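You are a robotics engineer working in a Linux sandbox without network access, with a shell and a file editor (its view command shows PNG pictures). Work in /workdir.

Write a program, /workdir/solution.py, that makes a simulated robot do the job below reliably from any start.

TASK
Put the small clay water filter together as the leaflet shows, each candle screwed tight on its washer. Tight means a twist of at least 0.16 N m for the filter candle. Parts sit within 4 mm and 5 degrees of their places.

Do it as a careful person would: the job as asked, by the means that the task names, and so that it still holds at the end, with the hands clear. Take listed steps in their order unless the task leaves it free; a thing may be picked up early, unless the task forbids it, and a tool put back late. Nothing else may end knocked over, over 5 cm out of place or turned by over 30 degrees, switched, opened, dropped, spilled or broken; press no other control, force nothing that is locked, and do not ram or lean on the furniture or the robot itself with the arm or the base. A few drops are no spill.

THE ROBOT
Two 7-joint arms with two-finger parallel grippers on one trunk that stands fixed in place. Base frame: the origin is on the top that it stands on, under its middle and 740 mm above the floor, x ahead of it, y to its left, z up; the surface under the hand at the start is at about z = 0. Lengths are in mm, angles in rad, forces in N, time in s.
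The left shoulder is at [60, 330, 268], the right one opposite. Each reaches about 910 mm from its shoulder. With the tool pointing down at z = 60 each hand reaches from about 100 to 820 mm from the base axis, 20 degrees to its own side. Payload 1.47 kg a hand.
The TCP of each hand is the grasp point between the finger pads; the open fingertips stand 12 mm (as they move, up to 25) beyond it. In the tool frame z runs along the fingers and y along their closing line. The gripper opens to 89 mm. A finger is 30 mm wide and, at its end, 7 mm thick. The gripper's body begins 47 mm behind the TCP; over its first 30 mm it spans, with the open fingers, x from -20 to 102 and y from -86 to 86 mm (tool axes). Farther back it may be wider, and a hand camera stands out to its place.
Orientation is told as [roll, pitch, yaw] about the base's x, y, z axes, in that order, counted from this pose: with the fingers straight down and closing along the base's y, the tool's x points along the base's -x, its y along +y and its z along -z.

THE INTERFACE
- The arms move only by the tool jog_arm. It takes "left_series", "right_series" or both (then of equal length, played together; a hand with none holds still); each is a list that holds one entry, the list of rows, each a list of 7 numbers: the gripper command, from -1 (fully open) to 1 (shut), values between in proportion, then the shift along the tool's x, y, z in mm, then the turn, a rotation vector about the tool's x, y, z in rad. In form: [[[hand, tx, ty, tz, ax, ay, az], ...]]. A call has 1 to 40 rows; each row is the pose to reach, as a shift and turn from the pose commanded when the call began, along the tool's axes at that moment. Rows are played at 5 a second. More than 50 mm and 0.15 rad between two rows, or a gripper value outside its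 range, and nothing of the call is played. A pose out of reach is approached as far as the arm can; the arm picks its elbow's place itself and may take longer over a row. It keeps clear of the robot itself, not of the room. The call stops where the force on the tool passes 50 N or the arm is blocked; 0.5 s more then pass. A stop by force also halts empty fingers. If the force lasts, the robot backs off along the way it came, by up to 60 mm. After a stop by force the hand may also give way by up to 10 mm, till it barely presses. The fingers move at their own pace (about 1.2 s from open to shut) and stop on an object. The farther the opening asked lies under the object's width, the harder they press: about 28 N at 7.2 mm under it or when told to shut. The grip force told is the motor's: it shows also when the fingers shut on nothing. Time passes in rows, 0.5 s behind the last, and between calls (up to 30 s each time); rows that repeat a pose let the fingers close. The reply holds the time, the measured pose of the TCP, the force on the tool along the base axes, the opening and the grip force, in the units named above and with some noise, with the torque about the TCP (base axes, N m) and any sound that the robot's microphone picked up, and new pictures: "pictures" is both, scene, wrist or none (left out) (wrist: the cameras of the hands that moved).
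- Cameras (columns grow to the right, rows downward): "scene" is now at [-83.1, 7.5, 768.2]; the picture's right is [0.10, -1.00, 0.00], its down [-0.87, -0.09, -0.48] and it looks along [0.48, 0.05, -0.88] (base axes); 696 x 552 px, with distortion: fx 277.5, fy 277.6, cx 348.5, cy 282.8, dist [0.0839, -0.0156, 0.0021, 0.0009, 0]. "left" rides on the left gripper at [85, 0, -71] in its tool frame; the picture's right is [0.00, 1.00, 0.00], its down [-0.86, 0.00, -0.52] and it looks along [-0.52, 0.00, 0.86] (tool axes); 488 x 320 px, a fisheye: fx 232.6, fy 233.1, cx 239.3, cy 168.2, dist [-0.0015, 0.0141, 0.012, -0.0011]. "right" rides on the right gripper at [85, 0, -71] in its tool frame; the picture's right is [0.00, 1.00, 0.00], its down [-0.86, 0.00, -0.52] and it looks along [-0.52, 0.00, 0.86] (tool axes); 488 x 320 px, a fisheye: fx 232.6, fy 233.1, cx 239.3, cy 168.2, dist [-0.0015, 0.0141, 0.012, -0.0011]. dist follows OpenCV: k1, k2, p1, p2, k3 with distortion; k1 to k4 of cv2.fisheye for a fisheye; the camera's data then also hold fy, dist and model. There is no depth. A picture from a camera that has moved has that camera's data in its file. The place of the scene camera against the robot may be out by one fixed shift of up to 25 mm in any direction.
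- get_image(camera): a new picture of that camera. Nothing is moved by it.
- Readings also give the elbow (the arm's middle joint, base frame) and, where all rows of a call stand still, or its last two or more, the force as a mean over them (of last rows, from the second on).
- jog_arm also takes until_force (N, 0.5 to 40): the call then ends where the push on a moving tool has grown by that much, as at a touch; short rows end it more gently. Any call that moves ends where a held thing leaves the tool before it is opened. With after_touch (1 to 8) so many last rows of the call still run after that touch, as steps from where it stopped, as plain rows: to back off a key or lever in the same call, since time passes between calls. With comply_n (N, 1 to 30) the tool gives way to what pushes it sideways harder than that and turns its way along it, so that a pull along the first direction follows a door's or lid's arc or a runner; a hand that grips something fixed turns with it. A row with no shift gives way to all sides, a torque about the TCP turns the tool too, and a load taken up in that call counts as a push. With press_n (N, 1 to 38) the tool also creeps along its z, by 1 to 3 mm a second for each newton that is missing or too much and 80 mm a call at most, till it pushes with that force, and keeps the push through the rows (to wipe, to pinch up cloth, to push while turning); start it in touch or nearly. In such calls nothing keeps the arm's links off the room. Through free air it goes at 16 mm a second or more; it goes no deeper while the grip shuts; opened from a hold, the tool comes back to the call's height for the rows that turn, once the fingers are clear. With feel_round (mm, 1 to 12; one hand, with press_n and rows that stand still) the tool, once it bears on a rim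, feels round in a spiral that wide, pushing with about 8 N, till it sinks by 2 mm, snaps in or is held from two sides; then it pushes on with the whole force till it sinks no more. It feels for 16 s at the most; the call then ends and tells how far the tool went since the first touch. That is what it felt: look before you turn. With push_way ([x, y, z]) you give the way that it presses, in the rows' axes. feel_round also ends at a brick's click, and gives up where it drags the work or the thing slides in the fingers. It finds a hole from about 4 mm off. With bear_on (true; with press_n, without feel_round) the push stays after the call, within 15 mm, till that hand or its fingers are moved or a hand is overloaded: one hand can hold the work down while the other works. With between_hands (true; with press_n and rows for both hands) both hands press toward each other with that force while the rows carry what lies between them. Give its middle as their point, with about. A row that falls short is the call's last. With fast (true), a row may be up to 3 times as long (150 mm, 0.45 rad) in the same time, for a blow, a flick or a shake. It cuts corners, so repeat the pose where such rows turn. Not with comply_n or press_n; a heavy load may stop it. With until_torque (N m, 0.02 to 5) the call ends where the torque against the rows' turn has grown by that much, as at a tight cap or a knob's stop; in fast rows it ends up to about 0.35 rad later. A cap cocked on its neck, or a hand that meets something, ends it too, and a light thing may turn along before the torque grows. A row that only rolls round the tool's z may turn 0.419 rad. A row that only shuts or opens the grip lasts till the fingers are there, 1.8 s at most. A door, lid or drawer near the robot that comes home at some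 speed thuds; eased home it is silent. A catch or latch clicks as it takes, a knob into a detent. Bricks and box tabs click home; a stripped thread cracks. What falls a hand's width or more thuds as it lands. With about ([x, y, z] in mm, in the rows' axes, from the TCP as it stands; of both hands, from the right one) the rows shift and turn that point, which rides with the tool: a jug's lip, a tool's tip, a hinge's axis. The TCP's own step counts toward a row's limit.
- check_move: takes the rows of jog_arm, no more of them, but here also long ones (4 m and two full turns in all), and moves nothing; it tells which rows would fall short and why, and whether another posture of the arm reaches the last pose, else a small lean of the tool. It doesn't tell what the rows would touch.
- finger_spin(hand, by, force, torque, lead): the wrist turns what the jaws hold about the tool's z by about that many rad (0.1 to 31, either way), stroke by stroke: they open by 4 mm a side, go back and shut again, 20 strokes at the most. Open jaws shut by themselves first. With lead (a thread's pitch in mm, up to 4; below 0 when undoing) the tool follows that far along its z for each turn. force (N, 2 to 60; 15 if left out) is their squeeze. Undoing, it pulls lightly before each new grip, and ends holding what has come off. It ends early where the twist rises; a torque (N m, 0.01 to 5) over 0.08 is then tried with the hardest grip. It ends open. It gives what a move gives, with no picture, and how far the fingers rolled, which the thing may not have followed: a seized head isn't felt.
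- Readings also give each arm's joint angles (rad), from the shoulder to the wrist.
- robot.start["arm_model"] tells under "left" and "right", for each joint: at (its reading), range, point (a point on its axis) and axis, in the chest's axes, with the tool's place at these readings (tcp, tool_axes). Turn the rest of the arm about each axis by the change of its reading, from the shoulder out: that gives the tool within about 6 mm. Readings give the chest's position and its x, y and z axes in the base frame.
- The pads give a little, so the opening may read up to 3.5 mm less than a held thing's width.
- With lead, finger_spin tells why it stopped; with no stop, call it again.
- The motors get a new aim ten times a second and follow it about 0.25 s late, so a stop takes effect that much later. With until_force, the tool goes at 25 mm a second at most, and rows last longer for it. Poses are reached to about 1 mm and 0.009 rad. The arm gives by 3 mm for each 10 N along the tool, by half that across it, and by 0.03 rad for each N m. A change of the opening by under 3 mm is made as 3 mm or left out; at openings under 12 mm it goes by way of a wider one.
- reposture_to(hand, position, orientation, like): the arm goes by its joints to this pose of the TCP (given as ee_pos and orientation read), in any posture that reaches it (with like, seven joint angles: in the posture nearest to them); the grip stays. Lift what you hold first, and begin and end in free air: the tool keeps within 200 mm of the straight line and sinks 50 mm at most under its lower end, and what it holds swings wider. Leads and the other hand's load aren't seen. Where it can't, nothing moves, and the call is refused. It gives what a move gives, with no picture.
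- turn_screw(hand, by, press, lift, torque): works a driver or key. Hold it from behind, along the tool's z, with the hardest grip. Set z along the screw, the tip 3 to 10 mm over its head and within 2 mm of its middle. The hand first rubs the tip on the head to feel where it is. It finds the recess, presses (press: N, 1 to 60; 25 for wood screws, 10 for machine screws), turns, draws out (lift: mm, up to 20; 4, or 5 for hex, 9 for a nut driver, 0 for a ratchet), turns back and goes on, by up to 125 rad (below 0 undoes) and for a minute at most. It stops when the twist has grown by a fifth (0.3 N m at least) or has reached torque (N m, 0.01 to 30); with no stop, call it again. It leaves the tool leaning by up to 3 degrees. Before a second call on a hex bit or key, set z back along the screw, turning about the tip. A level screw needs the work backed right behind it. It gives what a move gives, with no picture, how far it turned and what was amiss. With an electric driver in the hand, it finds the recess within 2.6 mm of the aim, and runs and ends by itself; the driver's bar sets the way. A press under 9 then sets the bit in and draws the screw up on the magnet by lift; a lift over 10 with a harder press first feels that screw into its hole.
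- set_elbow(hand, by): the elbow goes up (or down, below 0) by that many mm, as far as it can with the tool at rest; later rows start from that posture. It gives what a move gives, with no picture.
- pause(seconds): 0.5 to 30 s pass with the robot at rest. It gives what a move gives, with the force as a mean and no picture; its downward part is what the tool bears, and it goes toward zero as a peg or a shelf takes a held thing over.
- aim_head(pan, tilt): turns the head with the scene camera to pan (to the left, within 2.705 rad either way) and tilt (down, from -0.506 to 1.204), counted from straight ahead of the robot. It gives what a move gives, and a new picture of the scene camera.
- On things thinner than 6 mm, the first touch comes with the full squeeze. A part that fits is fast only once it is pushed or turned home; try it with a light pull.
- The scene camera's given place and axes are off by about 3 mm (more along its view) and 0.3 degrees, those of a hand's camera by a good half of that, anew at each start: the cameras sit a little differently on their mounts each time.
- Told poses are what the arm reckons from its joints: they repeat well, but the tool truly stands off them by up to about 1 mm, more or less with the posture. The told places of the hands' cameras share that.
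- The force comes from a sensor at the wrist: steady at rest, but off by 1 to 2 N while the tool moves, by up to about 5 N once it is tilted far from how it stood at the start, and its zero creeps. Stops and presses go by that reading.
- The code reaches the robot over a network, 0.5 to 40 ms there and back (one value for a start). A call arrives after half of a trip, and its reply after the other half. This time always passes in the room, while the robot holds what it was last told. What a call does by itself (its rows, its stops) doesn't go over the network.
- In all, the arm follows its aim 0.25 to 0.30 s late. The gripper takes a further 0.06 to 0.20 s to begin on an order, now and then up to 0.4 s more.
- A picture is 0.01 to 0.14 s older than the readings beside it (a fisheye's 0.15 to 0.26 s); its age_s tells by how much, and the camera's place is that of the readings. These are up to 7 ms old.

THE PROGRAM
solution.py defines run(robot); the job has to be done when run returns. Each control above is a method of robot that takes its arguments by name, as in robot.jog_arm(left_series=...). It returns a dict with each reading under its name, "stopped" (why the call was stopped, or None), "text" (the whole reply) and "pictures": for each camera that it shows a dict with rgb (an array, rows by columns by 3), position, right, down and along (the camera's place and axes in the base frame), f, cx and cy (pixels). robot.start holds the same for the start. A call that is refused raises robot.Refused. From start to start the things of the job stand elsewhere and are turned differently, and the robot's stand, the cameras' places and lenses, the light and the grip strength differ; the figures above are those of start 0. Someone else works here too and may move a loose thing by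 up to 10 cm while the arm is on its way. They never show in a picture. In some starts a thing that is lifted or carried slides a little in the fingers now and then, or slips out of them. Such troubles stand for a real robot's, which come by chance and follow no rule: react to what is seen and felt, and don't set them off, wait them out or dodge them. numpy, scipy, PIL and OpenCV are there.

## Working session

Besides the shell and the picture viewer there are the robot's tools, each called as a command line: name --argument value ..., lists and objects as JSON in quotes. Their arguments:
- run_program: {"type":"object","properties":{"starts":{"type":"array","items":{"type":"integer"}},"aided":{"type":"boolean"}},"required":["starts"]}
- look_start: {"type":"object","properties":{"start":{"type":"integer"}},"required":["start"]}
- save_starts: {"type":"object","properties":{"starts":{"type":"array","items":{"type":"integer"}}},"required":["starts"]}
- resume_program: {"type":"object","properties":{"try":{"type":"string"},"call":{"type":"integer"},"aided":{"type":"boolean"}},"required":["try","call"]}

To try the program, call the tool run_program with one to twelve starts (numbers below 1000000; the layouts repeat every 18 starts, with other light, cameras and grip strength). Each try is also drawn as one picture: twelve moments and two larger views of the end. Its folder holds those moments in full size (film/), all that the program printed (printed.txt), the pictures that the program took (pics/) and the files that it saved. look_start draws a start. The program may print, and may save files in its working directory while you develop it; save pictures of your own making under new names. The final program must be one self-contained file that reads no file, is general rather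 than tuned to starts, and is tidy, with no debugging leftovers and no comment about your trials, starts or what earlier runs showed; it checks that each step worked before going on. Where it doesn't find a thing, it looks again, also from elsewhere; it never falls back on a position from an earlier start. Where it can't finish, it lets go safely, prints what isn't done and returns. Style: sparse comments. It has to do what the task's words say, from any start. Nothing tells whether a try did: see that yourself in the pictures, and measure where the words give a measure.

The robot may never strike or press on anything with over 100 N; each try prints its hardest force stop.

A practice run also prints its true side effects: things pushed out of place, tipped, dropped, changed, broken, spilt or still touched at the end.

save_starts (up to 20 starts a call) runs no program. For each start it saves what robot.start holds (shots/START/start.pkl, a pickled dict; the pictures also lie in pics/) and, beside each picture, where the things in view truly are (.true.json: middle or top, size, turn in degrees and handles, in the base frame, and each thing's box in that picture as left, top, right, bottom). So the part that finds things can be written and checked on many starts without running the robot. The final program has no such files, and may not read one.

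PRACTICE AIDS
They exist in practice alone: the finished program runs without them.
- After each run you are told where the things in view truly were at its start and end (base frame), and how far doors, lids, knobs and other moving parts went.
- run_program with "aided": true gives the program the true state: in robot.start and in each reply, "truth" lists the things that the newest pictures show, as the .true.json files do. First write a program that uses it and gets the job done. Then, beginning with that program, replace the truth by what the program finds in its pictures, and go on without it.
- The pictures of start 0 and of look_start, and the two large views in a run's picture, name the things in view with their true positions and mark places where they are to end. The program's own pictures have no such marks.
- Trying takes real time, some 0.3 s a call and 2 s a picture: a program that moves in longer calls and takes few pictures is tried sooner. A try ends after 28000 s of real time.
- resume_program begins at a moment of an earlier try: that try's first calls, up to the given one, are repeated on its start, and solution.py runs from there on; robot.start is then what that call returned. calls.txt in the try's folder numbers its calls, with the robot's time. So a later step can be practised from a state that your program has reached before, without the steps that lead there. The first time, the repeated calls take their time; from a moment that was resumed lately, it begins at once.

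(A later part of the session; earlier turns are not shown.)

```bash
cd /workdir && wc -l src/* dev/harness.py && cat build.sh && cat src/a_geometry.py
```

```text
   362 src/a_geometry.py
   419 src/b_vision.py
   325 src/c_motion.py
   485 src/d_cell.py
   494 src/e_steps.py
   115 dev/harness.py
  2200 total
#!/bin/bash
# usage: build.sh final | build.sh [LAST [RUN STEP]]
cd /workdir
cat src/a_geometry.py src/b_vision.py src/c_motion.py src/d_cell.py src/e_steps.py > solution.py
if [ "$1" != final ]; then
  if [ -n "$2" ]; then R="('$2',$3)"; else R=None; fi
  printf "\nLAST=${1:-99}; RESUME=$R\n" >> solution.py; cat dev/harness.py >> solution.py
fi
python -m py_compile solution.py && python -m pyflakes solution.py 2>/dev/null | head
"""Assembles the clay water filter: plate, washers, candles, sealing ring, upper pot, lid."""
import collections
import contextlib
import functools
import heapq
import itertools

import cv2
import numpy as np
from numpy.linalg import norm
from scipy.spatial.transform import Rotation

UP = np.array([0.0, 0.0, 1.0])
FINGERS_DOWN = np.diag([-1.0, 1.0, -1.0])
HANDS = ("left", "right")
FULL_OPEN = 88.9
BOARD_TOP = 12.0
STUD_CIRCLE, STUD_TOP, PLATE_FLOOR, STUD_ENTRY = 42.3, 29.0, 12.0, 6.5
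STUD_LENGTH = STUD_TOP - PLATE_FLOOR
TAP_HEIGHT, LID_SPIGOT, PLATE_LEAD = 74.0, 8.0, 0.6


class Failed(Exception):
    """A step did not work."""


class Blocked(Failed):
    """There is no room for the hand."""


class Askew(Failed):
    """A thing lies badly in the hand."""


class Lost(Failed):
    """A thing isn't near where it was."""

    def __init__(self, thing):
        super().__init__(f"the {thing.kind} isn't where it was")
        self.thing = thing


# ---------------------------------------------------------------- geometry

def unit(v):
    v = np.asarray(v, float)
    return v / (norm(v, axis=-1, keepdims=True) + 1e-12)


def turn(rotvec):
    return Rotation.from_rotvec(rotvec).as_matrix()


def rotvec(R):
    return Rotation.from_matrix(R).as_rotvec()


def wrap(angle, period=2 * np.pi):
    return (angle + period / 2) % period - period / 2


def heading(angle):
    angle = np.asarray(angle, float)
    return np.stack([np.cos(angle), np.sin(angle), np.zeros_like(angle)], -1)


def bearing(v):
    return np.arctan2(v[..., 1], v[..., 0])


def flat(v):
    return np.asarray(v, float) * [1, 1, 0]


def degrees_between(a, b):
    return np.degrees(np.arccos(np.clip(np.sum(unit(a) * unit(b), -1), -1, 1)))


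def swing(a, b):
    """The least rotation that takes direction a to direction b."""
    normal = np.cross(a, b)
    if norm(normal) < 1e-9:
        normal = np.cross(a, [0.6, 0.8, 0.1])
    return turn(unit(normal) * np.radians(degrees_between(a, b)))


def down(yaw):
    return turn(UP * yaw) @ FINGERS_DOWN


def fan(count):
    return np.arange(count) * 2 * np.pi / count


def between(a, b, step=20.0, angle=0.1):
    """Evenly spaced poses after pose a, up to and including pose b."""
    spin = rotvec(a[1].T @ b[1])
    n = max(1, int(np.ceil(max(norm(b[0] - a[0]) / step, norm(spin) / angle) - 1e-6)))
    return [(a[0] + (b[0] - a[0]) * k / n, a[1] @ turn(spin * k / n)) for k in range(1, n + 1)]


def box_gap(*outside):
    """Signed distance to a box, from the signed distances to its slabs."""
    outside = np.stack(np.broadcast_arrays(*outside))
    return norm(np.maximum(outside, 0), axis=0) + np.minimum(outside.max(0), 0)


# ---------------------------------------------------------------- things

STUDS = heading(fan(3)) * STUD_CIRCLE + UP * STUD_TOP

# Bodies of revolution: (colour, [(height, inner radius, outer radius), ...]) for each section.
SHAPES = {
    "lower pot": [("clay", [(0, 60, 70), (18, 66, 77), (50, 76, 87.5), (112, 75, 87.5), (130, 69, 81.5), (144, 67.5, 80)])],
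    "upper pot": [("clay", [(0, 72.5, 77.5), (13, 72.5, 78.5), (42, 77, 85), (88, 78, 86), (117, 73.7, 81.2)])],
    "lid": [("clay", [(0, 0, 70), (9, 0, 70)]), ("clay", [(9, 0, 84), (12.3, 0, 84), (24, 0, 20)]),
            ("clay", [(24, 0, 14), (46, 0, 15.5)])],
    "plate": [("white", [(0, 0, 64), (12, 0, 64)]), ("white", [(8, 0, 80), (12, 0, 80)]),
              ("white", [(8, 80.2, 83.8), (30, 80.2, 83.8)])],
    "ring": [("black", [(0, 68.3, 79.3), (4.5, 68.3, 79.3)])],
    "washer": [("red", [(0, 7.3, 17.8), (4, 7.3, 17.8)])],
    "candle": [("blue", [(0, 0, 22.5), (15, 0, 22.5)]), ("white", [(15, 0, 22), (84, 0, 22), (90.5, 0, 16)])],
}


class Thing:
    """A part; p is the middle of its underside and R's third column its axis."""

    def __init__(self, kind, p, R=np.eye(3)):
        self.kind, self.p, self.R = kind, np.array(p, float), np.array(R, float)
        self.sections = [(colour, np.array(rows, float)) for colour, rows in SHAPES[kind]]
        self.height = max(rows[-1, 0] for _, rows in self.sections)
        self.radius = max(rows[:, 2].max() for _, rows in self.sections)

    @property
    def axis(self):
        return self.R[:, 2]

    @property
    def tilt(self):
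        return degrees_between(self.axis, UP)

    @property
    def middle(self):
        return self.at(self.height / 2)

    def at(self, height):
        return self.p + self.axis * height

    def copy(self):
        return Thing(self.kind, self.p, self.R)

    def part(self, colour):
        part = self.copy()
        part.sections = [section for section in self.sections if section[0] == colour]
        return part

    def seen_from(self, pose):
        return Thing(self.kind, pose[1].T @ (self.p - pose[0]), pose[1].T @ self.R)

    def carried_to(self, pose):
        return Thing(self.kind, pose[0] + pose[1] @ self.p, pose[1] @ self.R)

    @property
    def studs(self):
        return self.p + STUDS @ self.R.T

    def gap(self, points):
        local = (points - self.p) @ self.R
        r, h = np.hypot(local[..., 0], local[..., 1]), local[..., 2]
        gaps = []
        for _, rows in self.sections:
            levels, inner, outer = rows.T
            side = r - np.interp(h, levels, outer)
            if inner.any():
                side = np.maximum(side, np.interp(h, levels, inner) - r)
            gaps.append(box_gap(side, np.maximum(levels[0] - h, h - levels[-1])))
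        return np.min(gaps, 0)

    def skin(self):
        """Points on the outside."""
        around = heading(fan(16 if self.radius > 30 else 8))
        rings = [around * r + UP * h for _, rows in self.sections for h, _, r in rows]
        return np.vstack(rings + [around * self.radius + UP * self.height / 2]) @ self.R.T + self.p

    def faces(self):
        """Points in the midst of the outward faces, and their normals."""
        around, points, normals = heading(fan(24)), [], []
        for _, rows in self.sections:
            corners = np.vstack([rows[0, [1, 0]], rows[:, [2, 0]], rows[-1, [1, 0]]])
            for (r, h), (dr, dh) in zip(corners, np.diff(corners, axis=0)):
                points.append(around * (r + dr / 2) + UP * (h + dh / 2))
                normals.append(unit(around * dh - UP * dr))
        return np.vstack(points) @ self.R.T + self.p, np.vstack(normals) @ self.R.T


class Balls:
    """An obstacle made of spheres."""

    def __init__(self, centres, radii):
        self.centres = np.array(centres, float)
        self.radii = np.broadcast_to(radii, len(self.centres))

    def gap(self, points):
        square = (points ** 2).sum(-1)[..., None] - 2 * points @ self.centres.T + (self.centres ** 2).sum(-1)
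        return (np.sqrt(np.maximum(square, 0)) - self.radii).min(-1)


class Board:
    """The blue board on the table."""
    HALF = np.array([440.0, 165.0])

    def __init__(self, centre, yaw):
        self.centre, self.axes = flat(centre), heading([yaw, yaw + np.pi / 2])

    def point(self, along, across):
        return self.centre + along * self.axes[0] + across * self.axes[1] + UP * BOARD_TOP

    def inset(self, points):
        return (self.HALF - np.abs((points - self.centre) @ self.axes.T)).min(-1)

    def level(self, point):
        return BOARD_TOP if self.inset(point) > 0 else 0.0

    def gap(self, points):
        z = points[..., 2]
        return np.minimum(z, box_gap(-self.inset(points), z - BOARD_TOP))


class Leaflet:
    """The leaflet on its easel; p is under the middle of its top edge and it faces along yaw."""
    HALF_WIDTH, HEIGHT, FRONT, BACK = 210.0, 265.0, 153.0, 45.0

    def __init__(self, p, yaw):
        self.p, self.yaw, self.axes = flat(p), yaw, heading([yaw, yaw + np.pi / 2])

    def gap(self, points):
        ahead, side = np.moveaxis((points - self.p) @ self.axes.T, -1, 0)
        above = points[..., 2] - self.HEIGHT
        face = (ahead * self.HEIGHT + above * self.FRONT) / np.hypot(self.HEIGHT, self.FRONT)
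        back = (above * self.BACK - ahead * self.HEIGHT) / np.hypot(self.HEIGHT, self.BACK)
        tent = np.where(above > 0, np.hypot(ahead, above), np.maximum(face, back))
        return box_gap(tent, np.abs(side) - self.HALF_WIDTH)


HEAD_POST = Balls([(-10, 0, z) for z in range(30, 800, 50)], 58)


def clearance(spheres, obstacles):
    """The least gap for each set of spheres; spheres is (centres[..., n, 3], radii[n])."""
    centres, radii = spheres
    return np.min([(o.gap(centres) - radii).min(-1) for o in obstacles], 0)


# ---------------------------------------------------------------- the robot's body

def fingertip(width):
    """How far the fingertips stand beyond the TCP."""
    return float(np.interp(width, [0, 20, 35, 44, 60, 75, FULL_OPEN], [24.5, 25, 24.3, 23.4, 20.8, 17, 12]))


def hand_spheres(width):
    tip, half = fingertip(width), width / 2
    link = np.array([half + 26 - 35, tip - 60.7 + 91])
    knuckle = link * 0.75 + np.array([link[1], -link[0]]) * 0.39
    rows = [(88, 0, -81, 21), (68, 0, -106, 12), (48, 0, -120, 12), (0, 44, -169, 13)]
    for side in (-1, 1):
        rows += [(0, side * 14, -135, 37), (0, side * 22, -100, 32), (0, side * 10, -67, 21), (0, side * 30, -67, 21)]
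        rows += [(x, side * 38, -58, 12) for x in (-10, 10)] + [(-43, side * 7, z, 15) for z in (-97, -115)]
        for back, thick in ((3.5, 7), (12, 7), (22, 10), (32, 12)):
            rows += [(x, side * (half + thick / 2), tip - back, thick / 2) for x in (thick / 2 - 15, 0, 15 - thick / 2)]
        for x in (-5, 5):
            rows += [(x, side * (half + 26), tip - 60.7, 10), (x, side * (half + 11), tip - 46, 9),
                     (x, side * (35 + knuckle[0]), knuckle[1] - 91, 10)]
    rows = np.array(rows, float)
    return rows[:, :3], rows[:, 3]


def finger_spheres(width):
    centres, radii = hand_spheres(width)
    return centres[radii < 12], radii[radii < 12]


def placed(spheres, p, R):
    """Spheres given in the tool frame, at one pose or at many."""
    return spheres[0] @ np.swapaxes(R, -1, -2) + p[..., None, :], spheres[1]


class Chain:
    """Kinematics of one arm, for many postures at once."""

    def __init__(self, start, hand):
        model, chest = start["arm_model"][hand], np.array(start["chest axes"]).T
        origin = np.array(start["chest position"])
        self.point = np.array(model["point"]) @ chest.T + origin
        self.axis = unit(np.array(model["axis"]) @ chest.T)
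        self.cross = np.array([np.cross(np.eye(3), a) for a in self.axis])
        self.tcp = chest @ np.array(model["tcp"]) + origin
        self.tool = Rotation.from_matrix(chest @ np.array(model["tool_axes"]).T).as_matrix()
        self.zero = np.array(model["at"])
        self.low, self.high = np.array(model["range"]).T
        self.shoulder = self.point[0]
        self.pedestal = Balls([flat(self.shoulder) + UP * z for z in range(30, 300, 50)], 75)

    def forward(self, q):
        """TCP positions, tool axes, joint points and joint axes."""
        q = np.atleast_2d(q)
        R, shift = np.tile(np.eye(3), (len(q), 1, 1)), np.zeros((len(q), 3))
        points, axes = np.empty((2, len(q), 7, 3))
        for i, K in enumerate(self.cross):
            points[:, i], axes[:, i] = R @ self.point[i] + shift, R @ self.axis[i]
            angle = (q[:, i] - self.zero[i])[:, None, None]
            R = R @ (np.eye(3) + np.sin(angle) * K + (1 - np.cos(angle)) * K @ K)
            shift = points[:, i] - R @ self.point[i]
        return R @ self.tcp + shift, R @ self.tool, points, axes

    def solve(self, p, R, q, fixed_swivel=False, steps=40):
        """Joint angles that reach the poses from q by least motion, and which of them do."""
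        q = np.array(np.atleast_2d(q), float)
        for _ in range(steps):
            tcp, tool, points, axes = self.forward(q)
            error = np.hstack([(p - tcp) / 300, rotvec(R @ tool.transpose(0, 2, 1))])
            reached = np.abs(error).max(1) < 1e-3
            if reached.all():
                break
            J = np.concatenate([np.cross(axes, tcp[:, None] - points) / 300, axes], 2)
            if fixed_swivel:
                J[:, 2] = 0
            normal = J.transpose(0, 2, 1) @ J + 2e-4 * np.eye(6)
            step = (J @ np.linalg.solve(normal, error[..., None]))[..., 0]
            q += step * np.minimum(1, 0.4 / (np.abs(step).max(1, keepdims=True) + 1e-9))
        return q, reached

    def allowed(self, q, margin=0.1):
        return ((q > self.low + margin) & (q < self.high - margin)).all(-1) & (q[..., 3] > 0.6) & (q[..., 3] < 3.0)

    def postures(self, p, R, swivels=(0.0,)):
        """Postures for the poses, with the third joint at each of the swivels: (index of the pose, joint angles)."""
        p, R = np.atleast_2d(p), np.reshape(R, (-1, 3, 3))
        wrists = [(0, 1.3), (1.5, 1.3), (-1.5, 1.3), (3.0, -1.0)] if (R[:, 2, 2] > -0.8).any() else [(0, 1.3)]
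        seeds = [(-0.6 * swivel, 0.3, swivel, 1.6, *wrist, 0) for swivel in swivels for wrist in wrists]
        index, q = np.tile(np.arange(len(p)), len(seeds)), np.repeat(seeds, len(p), 0)
        q[:, 0] += self.axis[0, 2] * bearing(p - 200 * R[:, :, 2] - self.shoulder)[index]
        tool, _, axes = self.forward(q)[1:]
        q[:, 6] = np.sum(rotvec(R[index] @ tool.transpose(0, 2, 1)) * axes[:, 6], 1)
        q, reached = self.solve(p[index], R[index], q, fixed_swivel=True)
        q[:, [4, 6]] = wrap(q[:, [4, 6]])
        good = reached & self.allowed(q)
        return index[good], q[good]

    def link_spheres(self, q):
        _, tool, points, axes = self.forward(q)
        shoulder, upper, elbow, wrist, flange = (points[:, i] for i in (1, 2, 3, 4, 6))
        forearm = axes[:, 4] * np.sign(np.sum(axes[:, 4] * (wrist - elbow), 1))[:, None]
        housing = shoulder + axes[:, 1] * 78 * self.axis[0, 2]
        rows = [(housing + (upper - shoulder) * k, 46) for k in (0, 0.1, 0.2, 0.3, 0.45)]
        rows += [(shoulder + (upper - shoulder) * k, 44) for k in (0.25, 0.35, 0.45, 0.6, 0.8, 1)]
        rows += [(elbow + axes[:, 3] * d, 56) for d in (-35, 35)]
        rows += [(wrist - forearm * d, 52) for d in (60, 120, 180, 240, 290)]
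        rows += [(wrist + axes[:, 5] * d, 48) for d in (-30, 30)]
        rows += [(flange - tool[:, :, 2] * d, 44) for d in (20, 60, 100)]
        return np.stack([c for c, _ in rows], 1), np.array([r for _, r in rows], float)
```

```bash
cd /workdir && cat src/d_cell.py
```

```text
# ---------------------------------------------------------------- finding, taking and putting down

COUNTS = {"lower pot": 1, "upper pot": 1, "lid": 1, "plate": 1, "ring": 1, "washer": 3, "candle": 3}
RACK_TOP = 19.0

Grip = collections.namedtuple("Grip", "radius height lean opening squeeze width release")
GRIPS = {
    "plate": Grip(82.0, 39.5, 0.0, 28, 0, 4.5, 24),
    "washer": Grip(0.0, 22.0, 0.0, 48, 31, 33.5, 46),
    "candle": Grip(0.0, 80.0, 0.0, 57, 0, 44, 56),
    "ring": Grip(73.8, 23.5, 0.0, 32, 4, 11.5, 22),
    "upper pot": Grip(78.6, 110.0, 0.16, 40, 0, 9.5, 26),
    "lid": Grip(0.0, 52.0, 0.0, 56, 0, 31.5, 50),
}


def axial_grasps(thing, board):
    """Grasps along a thing's axis, round its middle or across its wall: TCP positions, tool axes and costs."""
    grip, frame = GRIPS[thing.kind], swing(UP, thing.axis) if thing.tilt > 3 else np.eye(3)
    sways = (0, 0.18, -0.18, 0.35, -0.35) if thing.kind == "washer" else (0,)
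    around, flip, sway = np.transpose(list(itertools.product(fan(24), (-1, 1) if grip.radius else (1,), sways)))
    out, lift = heading(around + bearing(board.axes[0])), grip.height - thing.height / 2
    square = frame @ turn(np.cross(out, UP) * grip.lean) @ turn((bearing(out) + flip * np.pi / 2)[:, None] * UP) @ FINGERS_DOWN
    R = square @ turn(sway[:, None] * [0, 1, 0])
    p = thing.middle + (out * grip.radius + UP * lift) @ frame.T + lift * (square - R)[:, :, 2] + 20 * sway[:, None] * R[:, :, 0]
    # The washers' slat and the ring's sticks run along the board.
    beside_rack = {"washer": np.cos(around), "ring": np.sin(2 * around)}.get(thing.kind, 0 * around)
    return p, R, 12 * np.abs(beside_rack) + 3 * np.abs(sway)


def candle_grasps(candle):
    """Grasps across a candle; the cheap ones are near its blue end and leave the white end to the other hand."""
    tilt, yaw, flip, height = np.transpose(list(itertools.product(np.radians(np.arange(0.1, 50, 6.2)), fan(24), (1, -1), (30, 45, 62))))
    z = heading(yaw + bearing(candle.axis)) * np.sin(tilt)[:, None] - UP * np.cos(tilt)[:, None]
    y = unit(np.cross(z, candle.axis)) * flip[:, None]
    x, slant = np.cross(y, z), degrees_between(z, -candle.axis)
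    height = np.clip(height, np.interp(slant, [0, 35, 70], [69, 55, 25]), np.interp(slant, [110, 145, 180], [66, 35, 22]))
    # The fingertips go this far past the candle's axis without touching what it lies on.
    past = np.minimum(12.4, (20 - 35.5 * np.abs(y[:, 2]) - 15 * np.abs(x[:, 2])) / -z[:, 2])
    p = candle.p + height[:, None] * candle.axis + (past - fingertip(44))[:, None] * z
    cost = np.degrees(tilt) / 15 + 12 * np.abs(y[:, 2]) + 0.5 * (x @ candle.axis < 0)
    cost += np.where(passable(height, slant), np.maximum(0, 85 - slant) / 10, 7)
    keep = past > 4
    return p[keep], np.stack([x, y, z], -1)[keep], cost[keep]


def passable(height, slant):
    """Whether a candle gripped at that height, that many degrees off its axis, leaves room for the other hand."""
    return (height < 37) & (slant > 68)


def resting(kind, spot):
    """The ways that such a thing can rest with its middle over the spot."""
    upright = Thing(kind, spot)
    if kind != "candle":
        return [upright]
    lying = [Thing(kind, spot + UP * upright.radius - way * upright.height / 2, swing(UP, way)) for way in heading(fan(12))]
    return [upright, Thing(kind, spot + UP * upright.height, FINGERS_DOWN)] + lying


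def pinch(thing, pose):
    """The middle of where the pads bear on a held thing."""
    grip = GRIPS[thing.kind]
    return pose[0] + pose[1][:, 2] * (fingertip(grip.width) + grip.height - thing.height) / 2


def in_jaws(expected, pose):
    """A prior for a held thing: it may sag and pivot between the pads, but hardly moves otherwise."""
    spot, closing = pinch(expected, pose), pose[1][:, 1]
    local, axis = expected.R.T @ (spot - expected.p), expected.axis.copy()
    ways = np.array([unit(np.cross(closing, UP)), closing, UP])
    play, tilt = ([0.6, 1, 2], 0.09) if expected.kind == "washer" else ([1.2, 1, 4], 0.03)

    def prior(thing):
        return np.r_[ways @ (thing.p + thing.R @ local - spot) / play, (thing.axis - axis) / tilt]
    return prior


class Cell:
    """The robot, what it knows of the things before it, and how it takes and puts down any of them."""

    def __init__(self, robot):
        self.robot, self.reply = robot, robot.start
        self.board = self.leaflet = self.tap = self.screwer = None
        self.things, self.mounted, self.studs_seen, self.snags, self.vacant = [], [], [], [], []
        self.arms = [Arm(self, hand) for hand in HANDS]

    def the(self, kind):
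        return next(t for t in self.things if t.kind == kind)

    def loose(self, kind):
        return [t for t in self.things if t.kind == kind and t not in self.mounted]

    def standing(self):
        """Everything that isn't in a hand."""
        found = [t for t in self.things if all(t is not arm.held for arm in self.arms)]
        if self.tap is not None:
            pot = self.the("lower pot")
            found.append(Balls([pot.p + self.tap * r + UP * h for r, h in ((100, 45), (122, 45), (122, 66), (140, 70))], 20))
        return found + [self.leaflet] * bool(self.leaflet)

    def obstacles(self):
        return self.standing() + [self.board] * bool(self.board)

    def occluders(self, thing):
        return [o for o in self.standing() if o is not thing] + [a.carried for a in self.arms if a.held not in (None, thing)]

    def neighbours(self, thing, within):
        """The large loose things near this one, the nearest first."""
        gaps = {o: o.gap(thing.skin()).min() - o.height / 3 for kind in ("upper pot", "lid", "plate") for o in self.loose(kind)}
        return sorted((o for o in gaps if o is not thing and gaps[o] < within), key=gaps.get)

    def nearer(self, thing):
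        return min(self.arms, key=lambda arm: arm.distance(thing))

    def use(self, arm):
        arm.other.park()
        return arm

    # ---- looking

    def area(self, centre=None, radius=800):
        def cells(step):
            spots = grid(self.board.centre if centre is None else centre, radius, step)
            return spots[self.board.inset(spots) > -260]
        return cells

    def levels(self, kind, astray=False):
        """The heights that such a thing may rest at."""
        levels = {RACK_TOP - 2 if kind in ("washer", "ring") else BOARD_TOP}
        if astray or kind == "candle":
            levels |= {0.0, BOARD_TOP}
        if astray and self.mounted:
            levels.add(self.the("plate").at(PLATE_FLOOR)[2])
        return levels

    def sweep(self, stations, distance=430):
        """Pictures of these places on and round the board, each by the nearer arm."""
        views = []
        for arm in self.arms[::-1]:
            for spot in stations:
                if norm(arm.chain.shoulder - spot) < 60 + min(norm(a.chain.shoulder - spot) for a in self.arms):
                    with contextlib.suppress(Blocked):
                        views.append(self.use(arm).view(spot + 60 * heading(fan(4)), distance))
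        return views

    def find_missing(self, views, kinds):
        for kind in kinds:
            missing = COUNTS[kind] - sum(t.kind == kind for t in self.things)
            if missing:
                known = self.standing() + [arm.chain.pedestal for arm in self.arms]
                levels = self.levels(kind, astray=bool(self.vacant))
                self.things += detect(kind, missing, views, self.area(), levels, known, self.vacant)

    def lacks(self, kinds):
        return [kind for kind in kinds if sum(t.kind == kind for t in self.things) < COUNTS[kind]]

    def hunt(self, kinds):
        """Looks all over the board and round it till nothing of these kinds is missing."""
        for across, distance in ((0, 430), (-170, 340), (170, 340), (-280, 400), (280, 400)):
            if self.lacks(kinds):
                stations = [self.board.point(along, across) for along in range(-440, 600, 200)]
                self.find_missing(self.sweep(stations, distance), kinds)
        if self.lacks(kinds):
            raise Failed(f"can't find the {self.lacks(kinds)[0]}")

    def survey(self):
        for arm in self.arms:
            arm.park()
        views = [View(self.robot.get_image(camera="scene")["pictures"]["scene"])]
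        for pan in (0.5, -0.5, None):
            self.board = find_board(views)
            if self.board or pan is None:
                break
            views.append(View(self.robot.aim_head(pan=pan, tilt=1.0)["pictures"]["scene"]))
        if not self.board:
            raise Failed("can't find the board")
        self.leaflet = find_leaflet(views, self.board)
        views = self.sweep([self.board.point(along, 0) for along in (-330, -110, 110, 330, 520)])
        self.board = find_board(views) or self.board
        self.leaflet = find_leaflet(views, self.board) or self.leaflet
        large = ["lower pot", "upper pot", "lid", "plate"]
        self.find_missing(views, large)
        self.hunt(large)
        self.locate_tap(views)
        for arm in self.arms[::-1]:
            thing = max(self.the("plate"), self.the("lid"), key=lambda t: t.p[1] * arm.chain.shoulder[1])
            self.observe(self.use(arm), thing)
            self.calibrate(arm, thing, self.board.level(thing.p))
        for thing in self.things:
            self.measure(thing, [v for v in views if norm(v.camera()[0] - thing.middle) < 560], loosely=True)
        self.find_missing(views, COUNTS)
        for thing in self.things:
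            self.settle(thing)

    def locate_tap(self, views):
        pot, extra = self.the("lower pot"), []
        self.tap = find_tap(pot, views)
        while self.tap is None:
            if len(extra) == 3:
                raise Failed("can't find the tap")
            extra.append(self.use(self.nearer(pot)).view(pot.middle + 150 * heading(fan(8)), 380, 25, extra))
            self.tap = find_tap(pot, extra[-1:])

    def settle(self, thing):
        """Takes a thing that seems to rest nearly flat on the table, the board or its rack to do so exactly."""
        levels = np.array([self.board.level(thing.middle)] + [RACK_TOP] * (thing.kind in ("washer", "ring")))
        lying = abs(thing.axis[2]) < 0.7
        axis = unit(flat(thing.axis)) if lying else UP * np.sign(thing.axis[2])
        errors = thing.middle[2] - levels - (thing.radius if lying else thing.height / 2)
        error = errors[np.abs(errors).argmin()]
        if abs(error) < 4 and degrees_between(axis, thing.axis) < (2.5 if lying else 5):
            thing.p, thing.R = thing.middle - UP * error - axis * thing.height / 2, swing(thing.axis, axis) @ thing.R

    def calibrate(self, arm, thing, level):
        """Finds how the hand's camera truly sits, from pictures all round a thing that lies flat at that level."""
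        facing, before = bearing(thing.p - arm.chain.shoulder) + np.pi, arm.mount
        views = [arm.view(thing.skin(), distance, slant, (), self.occluders(thing), facing + way + np.array([-0.25, 0, 0.25]))
                 for way, distance, slant in ((2.3, 200, 25), (0.8, 300, 15), (-0.8, 200, 25), (-2.3, 300, 15))]
        trial = Thing(thing.kind, flat(thing.p) + UP * level, turn(UP * bearing(thing.R[:, 0])))
        prior = near(trial, 30, 0.5, 0.3)
        if self.match(trial, thing, views, prior, calibrate=True) < 0.75:
            arm.mount = before
            raise Failed(f"can't check the {arm.hand} camera on the {thing.kind}")
        self.shift(thing, trial)

    def match(self, trial, thing, views, prior, calibrate=False):
        """Fits a copy of the thing to the views."""
        occluders = self.occluders(thing)
        if thing.kind != "plate":
            return fit(trial, views, prior, occluders, (16, 9, 5, 3, 2), calibrate=calibrate)
        free = [i for i, stud in enumerate(thing.studs) if all(t.gap(stud) > 0 for t in self.mounted if t.kind == "candle")]
        quality, self.studs_seen = fit_plate(trial, views, prior, occluders, free, calibrate)
        return quality

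    def measure(self, thing, views, loosely=False):
        """Updates the thing from the views; tells whether they show it about where it was."""
        trial = thing.copy()
        prior = near(thing, 30, 6, 5 if thing.kind == "candle" else 3) if loosely else near(thing, 30, 0.7, 0.4)
        if not views or self.match(trial, thing, views, prior) < 0.6 or likeness(trial, views, self.occluders(thing)) < 0.4:
            return False
        if thing in self.mounted:
            trial = Thing(thing.kind, flat(trial.middle) + UP * thing.p[2], turn(UP * bearing(trial.R[:, 0])))
        self.shift(thing, trial)
        return True

    def confirm(self, thing, views):
        return self.measure(thing, views) or self.measure(thing, views, loosely=True)

    def shift(self, thing, to):
        """Takes note of a thing's new pose; what is mounted on the plate goes with it."""
        for rider in self.mounted if thing.kind == "plate" else ():
            if rider.radius < 30:
                moved = rider.seen_from((thing.p, thing.R)).carried_to((to.p, to.R))
                rider.p, rider.R = moved.p, moved.R
        thing.p, thing.R = to.p.copy(), to.R.copy()

    def picture(self, arm, thing, slant=0.0, unlike=()):
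        return arm.view(thing.skin(), 165 + 1.1 * thing.radius, slant, unlike, self.occluders(thing))

    def observe(self, arm, thing):
        """Looks at the thing, and for it if it isn't where it was; returns the views that show it."""
        views = [self.picture(arm, thing)]
        if self.confirm(thing, views):
            return views
        views = [arm.view(thing.middle + 90 * heading(fan(6)), 340)]
        views.append(arm.view(thing.middle + 90 * heading(fan(6)), 340, 20, views))
        levels = self.levels(thing.kind, astray=True)
        for found in detect(thing.kind, 1, views, self.area(thing.middle, 220), levels, self.occluders(thing)):
            self.shift(thing, found)
            views = [self.picture(arm, thing)]
            if self.measure(thing, views, loosely=True):
                self.settle(thing)
                return views
        raise Lost(thing)

    def check_round(self, thing, view):
        """Takes note if the view shows that something near the thing has been moved."""
        for other in self.neighbours(thing, 140):
            occluders, trial = self.occluders(other), other.copy()
            if visible(view, other.skin(), occluders).mean() < 0.4:
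                continue
            if fit(trial, [view], near(other, 30, 0.7, 0.4), occluders) > 0.6:
                found = [trial]
            else:
                found = detect(other.kind, 1, [view], self.area(other.middle, 130), [self.board.level(other.p)], occluders)
            if found and norm(found[0].middle - other.middle) > 6:
                self.shift(other, Thing(other.kind, found[0].p, swing(other.axis, found[0].axis) @ other.R))

    def check_load(self, arm, needed=True):
        """Measures how the thing lies in the hand; returns the view."""
        view, thing = arm.look(), arm.held
        self.check_grip(arm)
        pivot, R = pinch(thing, arm.pose), arm.pose[1]
        taken = arm.taken.carried_to(arm.pose).seen_from((pivot, R))
        slides = [(0, 0, 0), (0, 8, 0), (0, 0, 0.25), (0, 0, -0.25), (8, 0, 0), (-8, 0, 0), (0, 15, 0), (0, 0, 0.55), (0, 0, -0.55)]
        across = thing.kind == "candle" and abs(taken.axis[2]) < 0.9
        slides += [(0, 13, side * pitch) for pitch in (0.55, 0.9, 1.3) for side in (1, -1) if across]
        best, good = (0.0, None), 0.6 if across or thing.radius > 30 else 0.48
        for x, z, pitch in slides:
            trial = taken.carried_to((pivot + R @ [x, 0, z], R @ turn([0, pitch, 0])))
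            quality = fit(trial, [view], in_jaws(trial, arm.pose), self.occluders(thing), (14, 8, 5, 3, 2))
            if quality > best[0] + 0.15:
                best = quality, trial
            if best[0] > good:
                break
        if best[0] > 0.75 * good:
            arm.load = best[1].seen_from(arm.pose)
        elif needed:
            raise Askew(f"can't make out the {thing.kind} in the hand")
        return view

    def check_grip(self, arm):
        if arm.held and not arm.grips(GRIPS[arm.held.kind].width):
            thing, below = arm.held, flat(arm.carried.middle)
            self.shift(thing, Thing(thing.kind, below + UP * self.board.level(below)))
            arm.hold(None)
            raise Failed(f"the {thing.kind} slipped out of the hand")

    # ---- handling

    def plan_grasp(self, arm, thing):
        """The best free grasp, with the posture to approach it from and the opening."""
        across = thing.kind == "candle" and thing.tilt > 25
        if thing.tilt > 40 and not across:
            raise Failed(f"the {thing.kind} has fallen over")
        p, R, cost = candle_grasps(thing) if across else axial_grasps(thing, self.board)
        grip = GRIPS[thing.kind]
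        for opening in (grip.opening, (grip.opening + grip.width) / 2):
            with contextlib.suppress(Blocked):
                i, q = arm.approach(p, R, cost, -75 * R[:, :, 2], opening)
                return p[i], R[i], q, opening
        raise Blocked(f"the {arm.hand} hand can't get at the {thing.kind}")

    def pick(self, arm, thing):
        arm.set_opening(self.plan_grasp(arm, thing)[3])
        views = self.observe(arm, thing)
        for _ in range(3):
            self.check_round(thing, views[-1])
            p, R, q, opening = self.plan_grasp(arm, thing)
            arm.set_opening(opening)
            arm.travel(q)
            planned = thing.copy()
            views.append(arm.look())
            self.check_round(thing, views[-1])
            if not self.confirm(thing, views):
                views = self.observe(arm, thing)
            elif norm(thing.middle - planned.middle) < 5 and degrees_between(thing.axis, planned.axis) < 5:
                break
        else:
            raise Failed(f"the {thing.kind} won't stay put")
        self.settle(thing)
        correction = swing(planned.axis, thing.axis)
        p, R = thing.middle + correction @ (p - planned.middle), correction @ R
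        arm.line(p - 45 * R[:, 2], R, settle=0)
        self.grasp(arm, thing, p, R)
        arm.hold(thing)
        arm.ease_out()
        arm.rise()
        self.check_grip(arm)

    def grasp(self, arm, thing, p, R):
        """Goes the last way to the thing and shuts on it."""
        grip, opening = GRIPS[thing.kind], arm.opening
        if not arm.line(p, R, step=5, until_force=4):
            short = norm(arm.pose[0] - p)
            arm.shift(-R[:, 2] * (1.5 if short < 5 else 50))
            if short >= 5:
                raise Failed(f"the hand met something on its way to the {thing.kind}")
        arm.set_opening(grip.squeeze)
        if not arm.grips(grip.width) or arm.width > grip.width + 3.5:
            arm.set_opening(opening)
            arm.shift(-50 * R[:, 2])
            raise Failed(f"the grasp missed the {thing.kind}")

    def hand_over(self, giver):
        """Passes a candle to the other hand, which takes it by its white end; returns that arm."""
        taker, candle, wide = self.use(giver).other, giver.held, 66
        axis = unit(UP + unit(taker.chain.shoulder - giver.chain.shoulder))
        spots = [Thing("candle", (x, y, 270), swing(UP, axis)) for x in (360, 440) for y in (-40, 40)]
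        p, R, _ = self.holding(giver, spots, fan(24))
        giver.go(p, R, degrees_between(R[:, :, 2], -UP) / 10)
        self.check_load(giver, needed=False)
        taker.set_opening(wide)
        p, R, cost = axial_grasps(giver.carried, self.board)
        i, q = taker.approach(p, R, cost + 2 * (1 - np.abs(R[:, :, 1] @ giver.pose[1][:, 1])), -60 * R[:, :, 2], wide)
        taker.travel(q)
        self.grasp(taker, candle, p[i], R[i])
        taker.hold(candle, giver.carried)
        giver.hold(None)
        giver.set_opening(wide)
        giver.shift(-60 * giver.aim[1][:, 2], step=15)
        self.check_grip(taker)
        return self.use(taker)

    @staticmethod
    def holding(arm, seats, spins):
        """The tool poses that put the load in each of the seats, turned about its axis by each of the spins."""
        index = np.repeat(np.arange(len(seats)), len(spins))
        R = np.vstack([seat.R @ turn(spins[:, None] * UP) @ arm.load.R.T for seat in seats])
        return np.array([seat.p for seat in seats])[index] - R @ arm.load.p, R, index

    def hover(self, arm, seats, rise, spins=fan(24), cost=0.0, q_cost=None):
        """Carries the load to that high over the best of the seats, ready to go down; returns that seat."""
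        p, R, index = self.holding(arm, seats, spins)
        lean = degrees_between(R[:, :, 2], -UP)
        keep = np.flatnonzero(lean < lean.min() + 25)
        cost = np.broadcast_to(cost, len(seats))[index] + lean / 15
        lift = UP * (3 + arm.protrusion(R[keep])[:, None])
        i, q = arm.approach(p[keep] + lift, R[keep], cost[keep], UP * rise - lift, GRIPS[arm.load.kind].release, q_cost)
        arm.travel(q)
        return seats[index[keep[i]]]

    def bring(self, arm, seats, rise, needed=True, **options):
        """Hovers over the best of the seats with the load checked; returns that seat and the view."""
        for _ in range(2):
            seat, before = self.hover(arm, seats, rise, **options), arm.load.axis.copy()
            view = self.check_load(arm, needed)
            if degrees_between(before, arm.load.axis) < 12:
                return seat, view
        raise Askew(f"the {seat.kind} swings in the fingers")

    def align(self, arm, seat, height, tolerance=0.6):
        """Holds the load that high over the seat, with their axes alike."""
        R = swing(arm.carried.axis, seat.axis) @ arm.pose[1]
        if not arm.line(seat.p + UP * height - R @ arm.load.p, R, step=5, until_force=5):
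            arm.shift(UP * 10)
            raise Failed(f"the {seat.kind} met something on its way down")
        arm.trim(arm.load.p, seat.p, tolerance)

    def lower(self, arm, seat, enough, forces=(3, 3), beyond=3.0):
        """Lowers the load till it bears; tells whether it is then less than enough over the seat."""
        for force in forces:
            arm.shift(UP * (seat.p[2] - beyond - arm.carried.p[2]), step=1 if force < 3 else 2, until_force=force)
            self.check_grip(arm)
            if arm.carried.p[2] - seat.p[2] < enough:
                return True
        return False

    def let_go(self, arm, back=45):
        thing = arm.held
        self.shift(thing, arm.carried)
        arm.hold(None)
        arm.set_opening(GRIPS[thing.kind].release)
        arm.shift(-back * arm.aim[1][:, 2], step=15)
        if arm.room(arm.q)[0] < 15:
            arm.rise(0)

    def set_aside(self, arm, away_from=None):
        """Puts the load down on a free part of the board."""
        thing = arm.held
        reach = max(thing.radius, thing.height / 2)
        spots = grid(self.board.centre, 460, 15) + UP * BOARD_TOP
        gap, far = self.elbow_room(spots) - reach, [norm(flat(spots - a.chain.shoulder), axis=1) for a in self.arms]
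        cost = np.maximum(0, 50 - gap) / 10 + np.maximum(0, np.abs(np.subtract(far, 430)) - 120).sum(0) / 40
        cost += np.maximum(0, 70 - self.board.inset(spots)) / 20
        if away_from:
            cost += np.maximum(0, 150 + reach - away_from.gap(spots)) / 8
        best = peaks(spots, np.where((gap > 8) & (self.board.inset(spots) > reach), 100 - cost, 0), 40, 12)
        if not best:
            raise Blocked(f"no room to put the {thing.kind} down")
        seats, costs = zip(*[(seat, cost[i]) for i in best for seat in resting(thing.kind, spots[i])])
        try:
            seat = self.bring(arm, seats, 60, needed=False, cost=costs)[0]
        except (Blocked, Askew):
            arm.load = arm.taken.copy()
            seat = self.hover(arm, seats, 60, cost=costs)
        self.align(arm, seat, 55, 3)
        # If it bears too early at a second place as well, it hangs lower in the fingers than it seems to.
        if not self.lower(arm, seat, 9 + arm.protrusion(arm.aim[1]), beyond=25) and not arm.snagged:
            self.snags.append(flat(seat.middle) + UP * BOARD_TOP)
            arm.snagged = True
            arm.shift(UP * 20)
            raise Askew(f"the {thing.kind} came down on something")
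        self.let_go(arm, 60)
        self.settle(thing)

    def elbow_room(self, spots):
        """How far places on the board are from other things, and from the room that a hand needs at a washer."""
        gaps = [o.gap(spots + UP * h) for o in self.standing() for h in (10, 50, 90)]
        gaps += [norm(flat(spots - t.p), axis=-1) - (50 if t.kind == "washer" else t.radius)
                 for t in self.standing() if isinstance(t, Thing)]
        return np.min(gaps + [norm(spots - snag, axis=-1) for snag in self.snags], 0)
```

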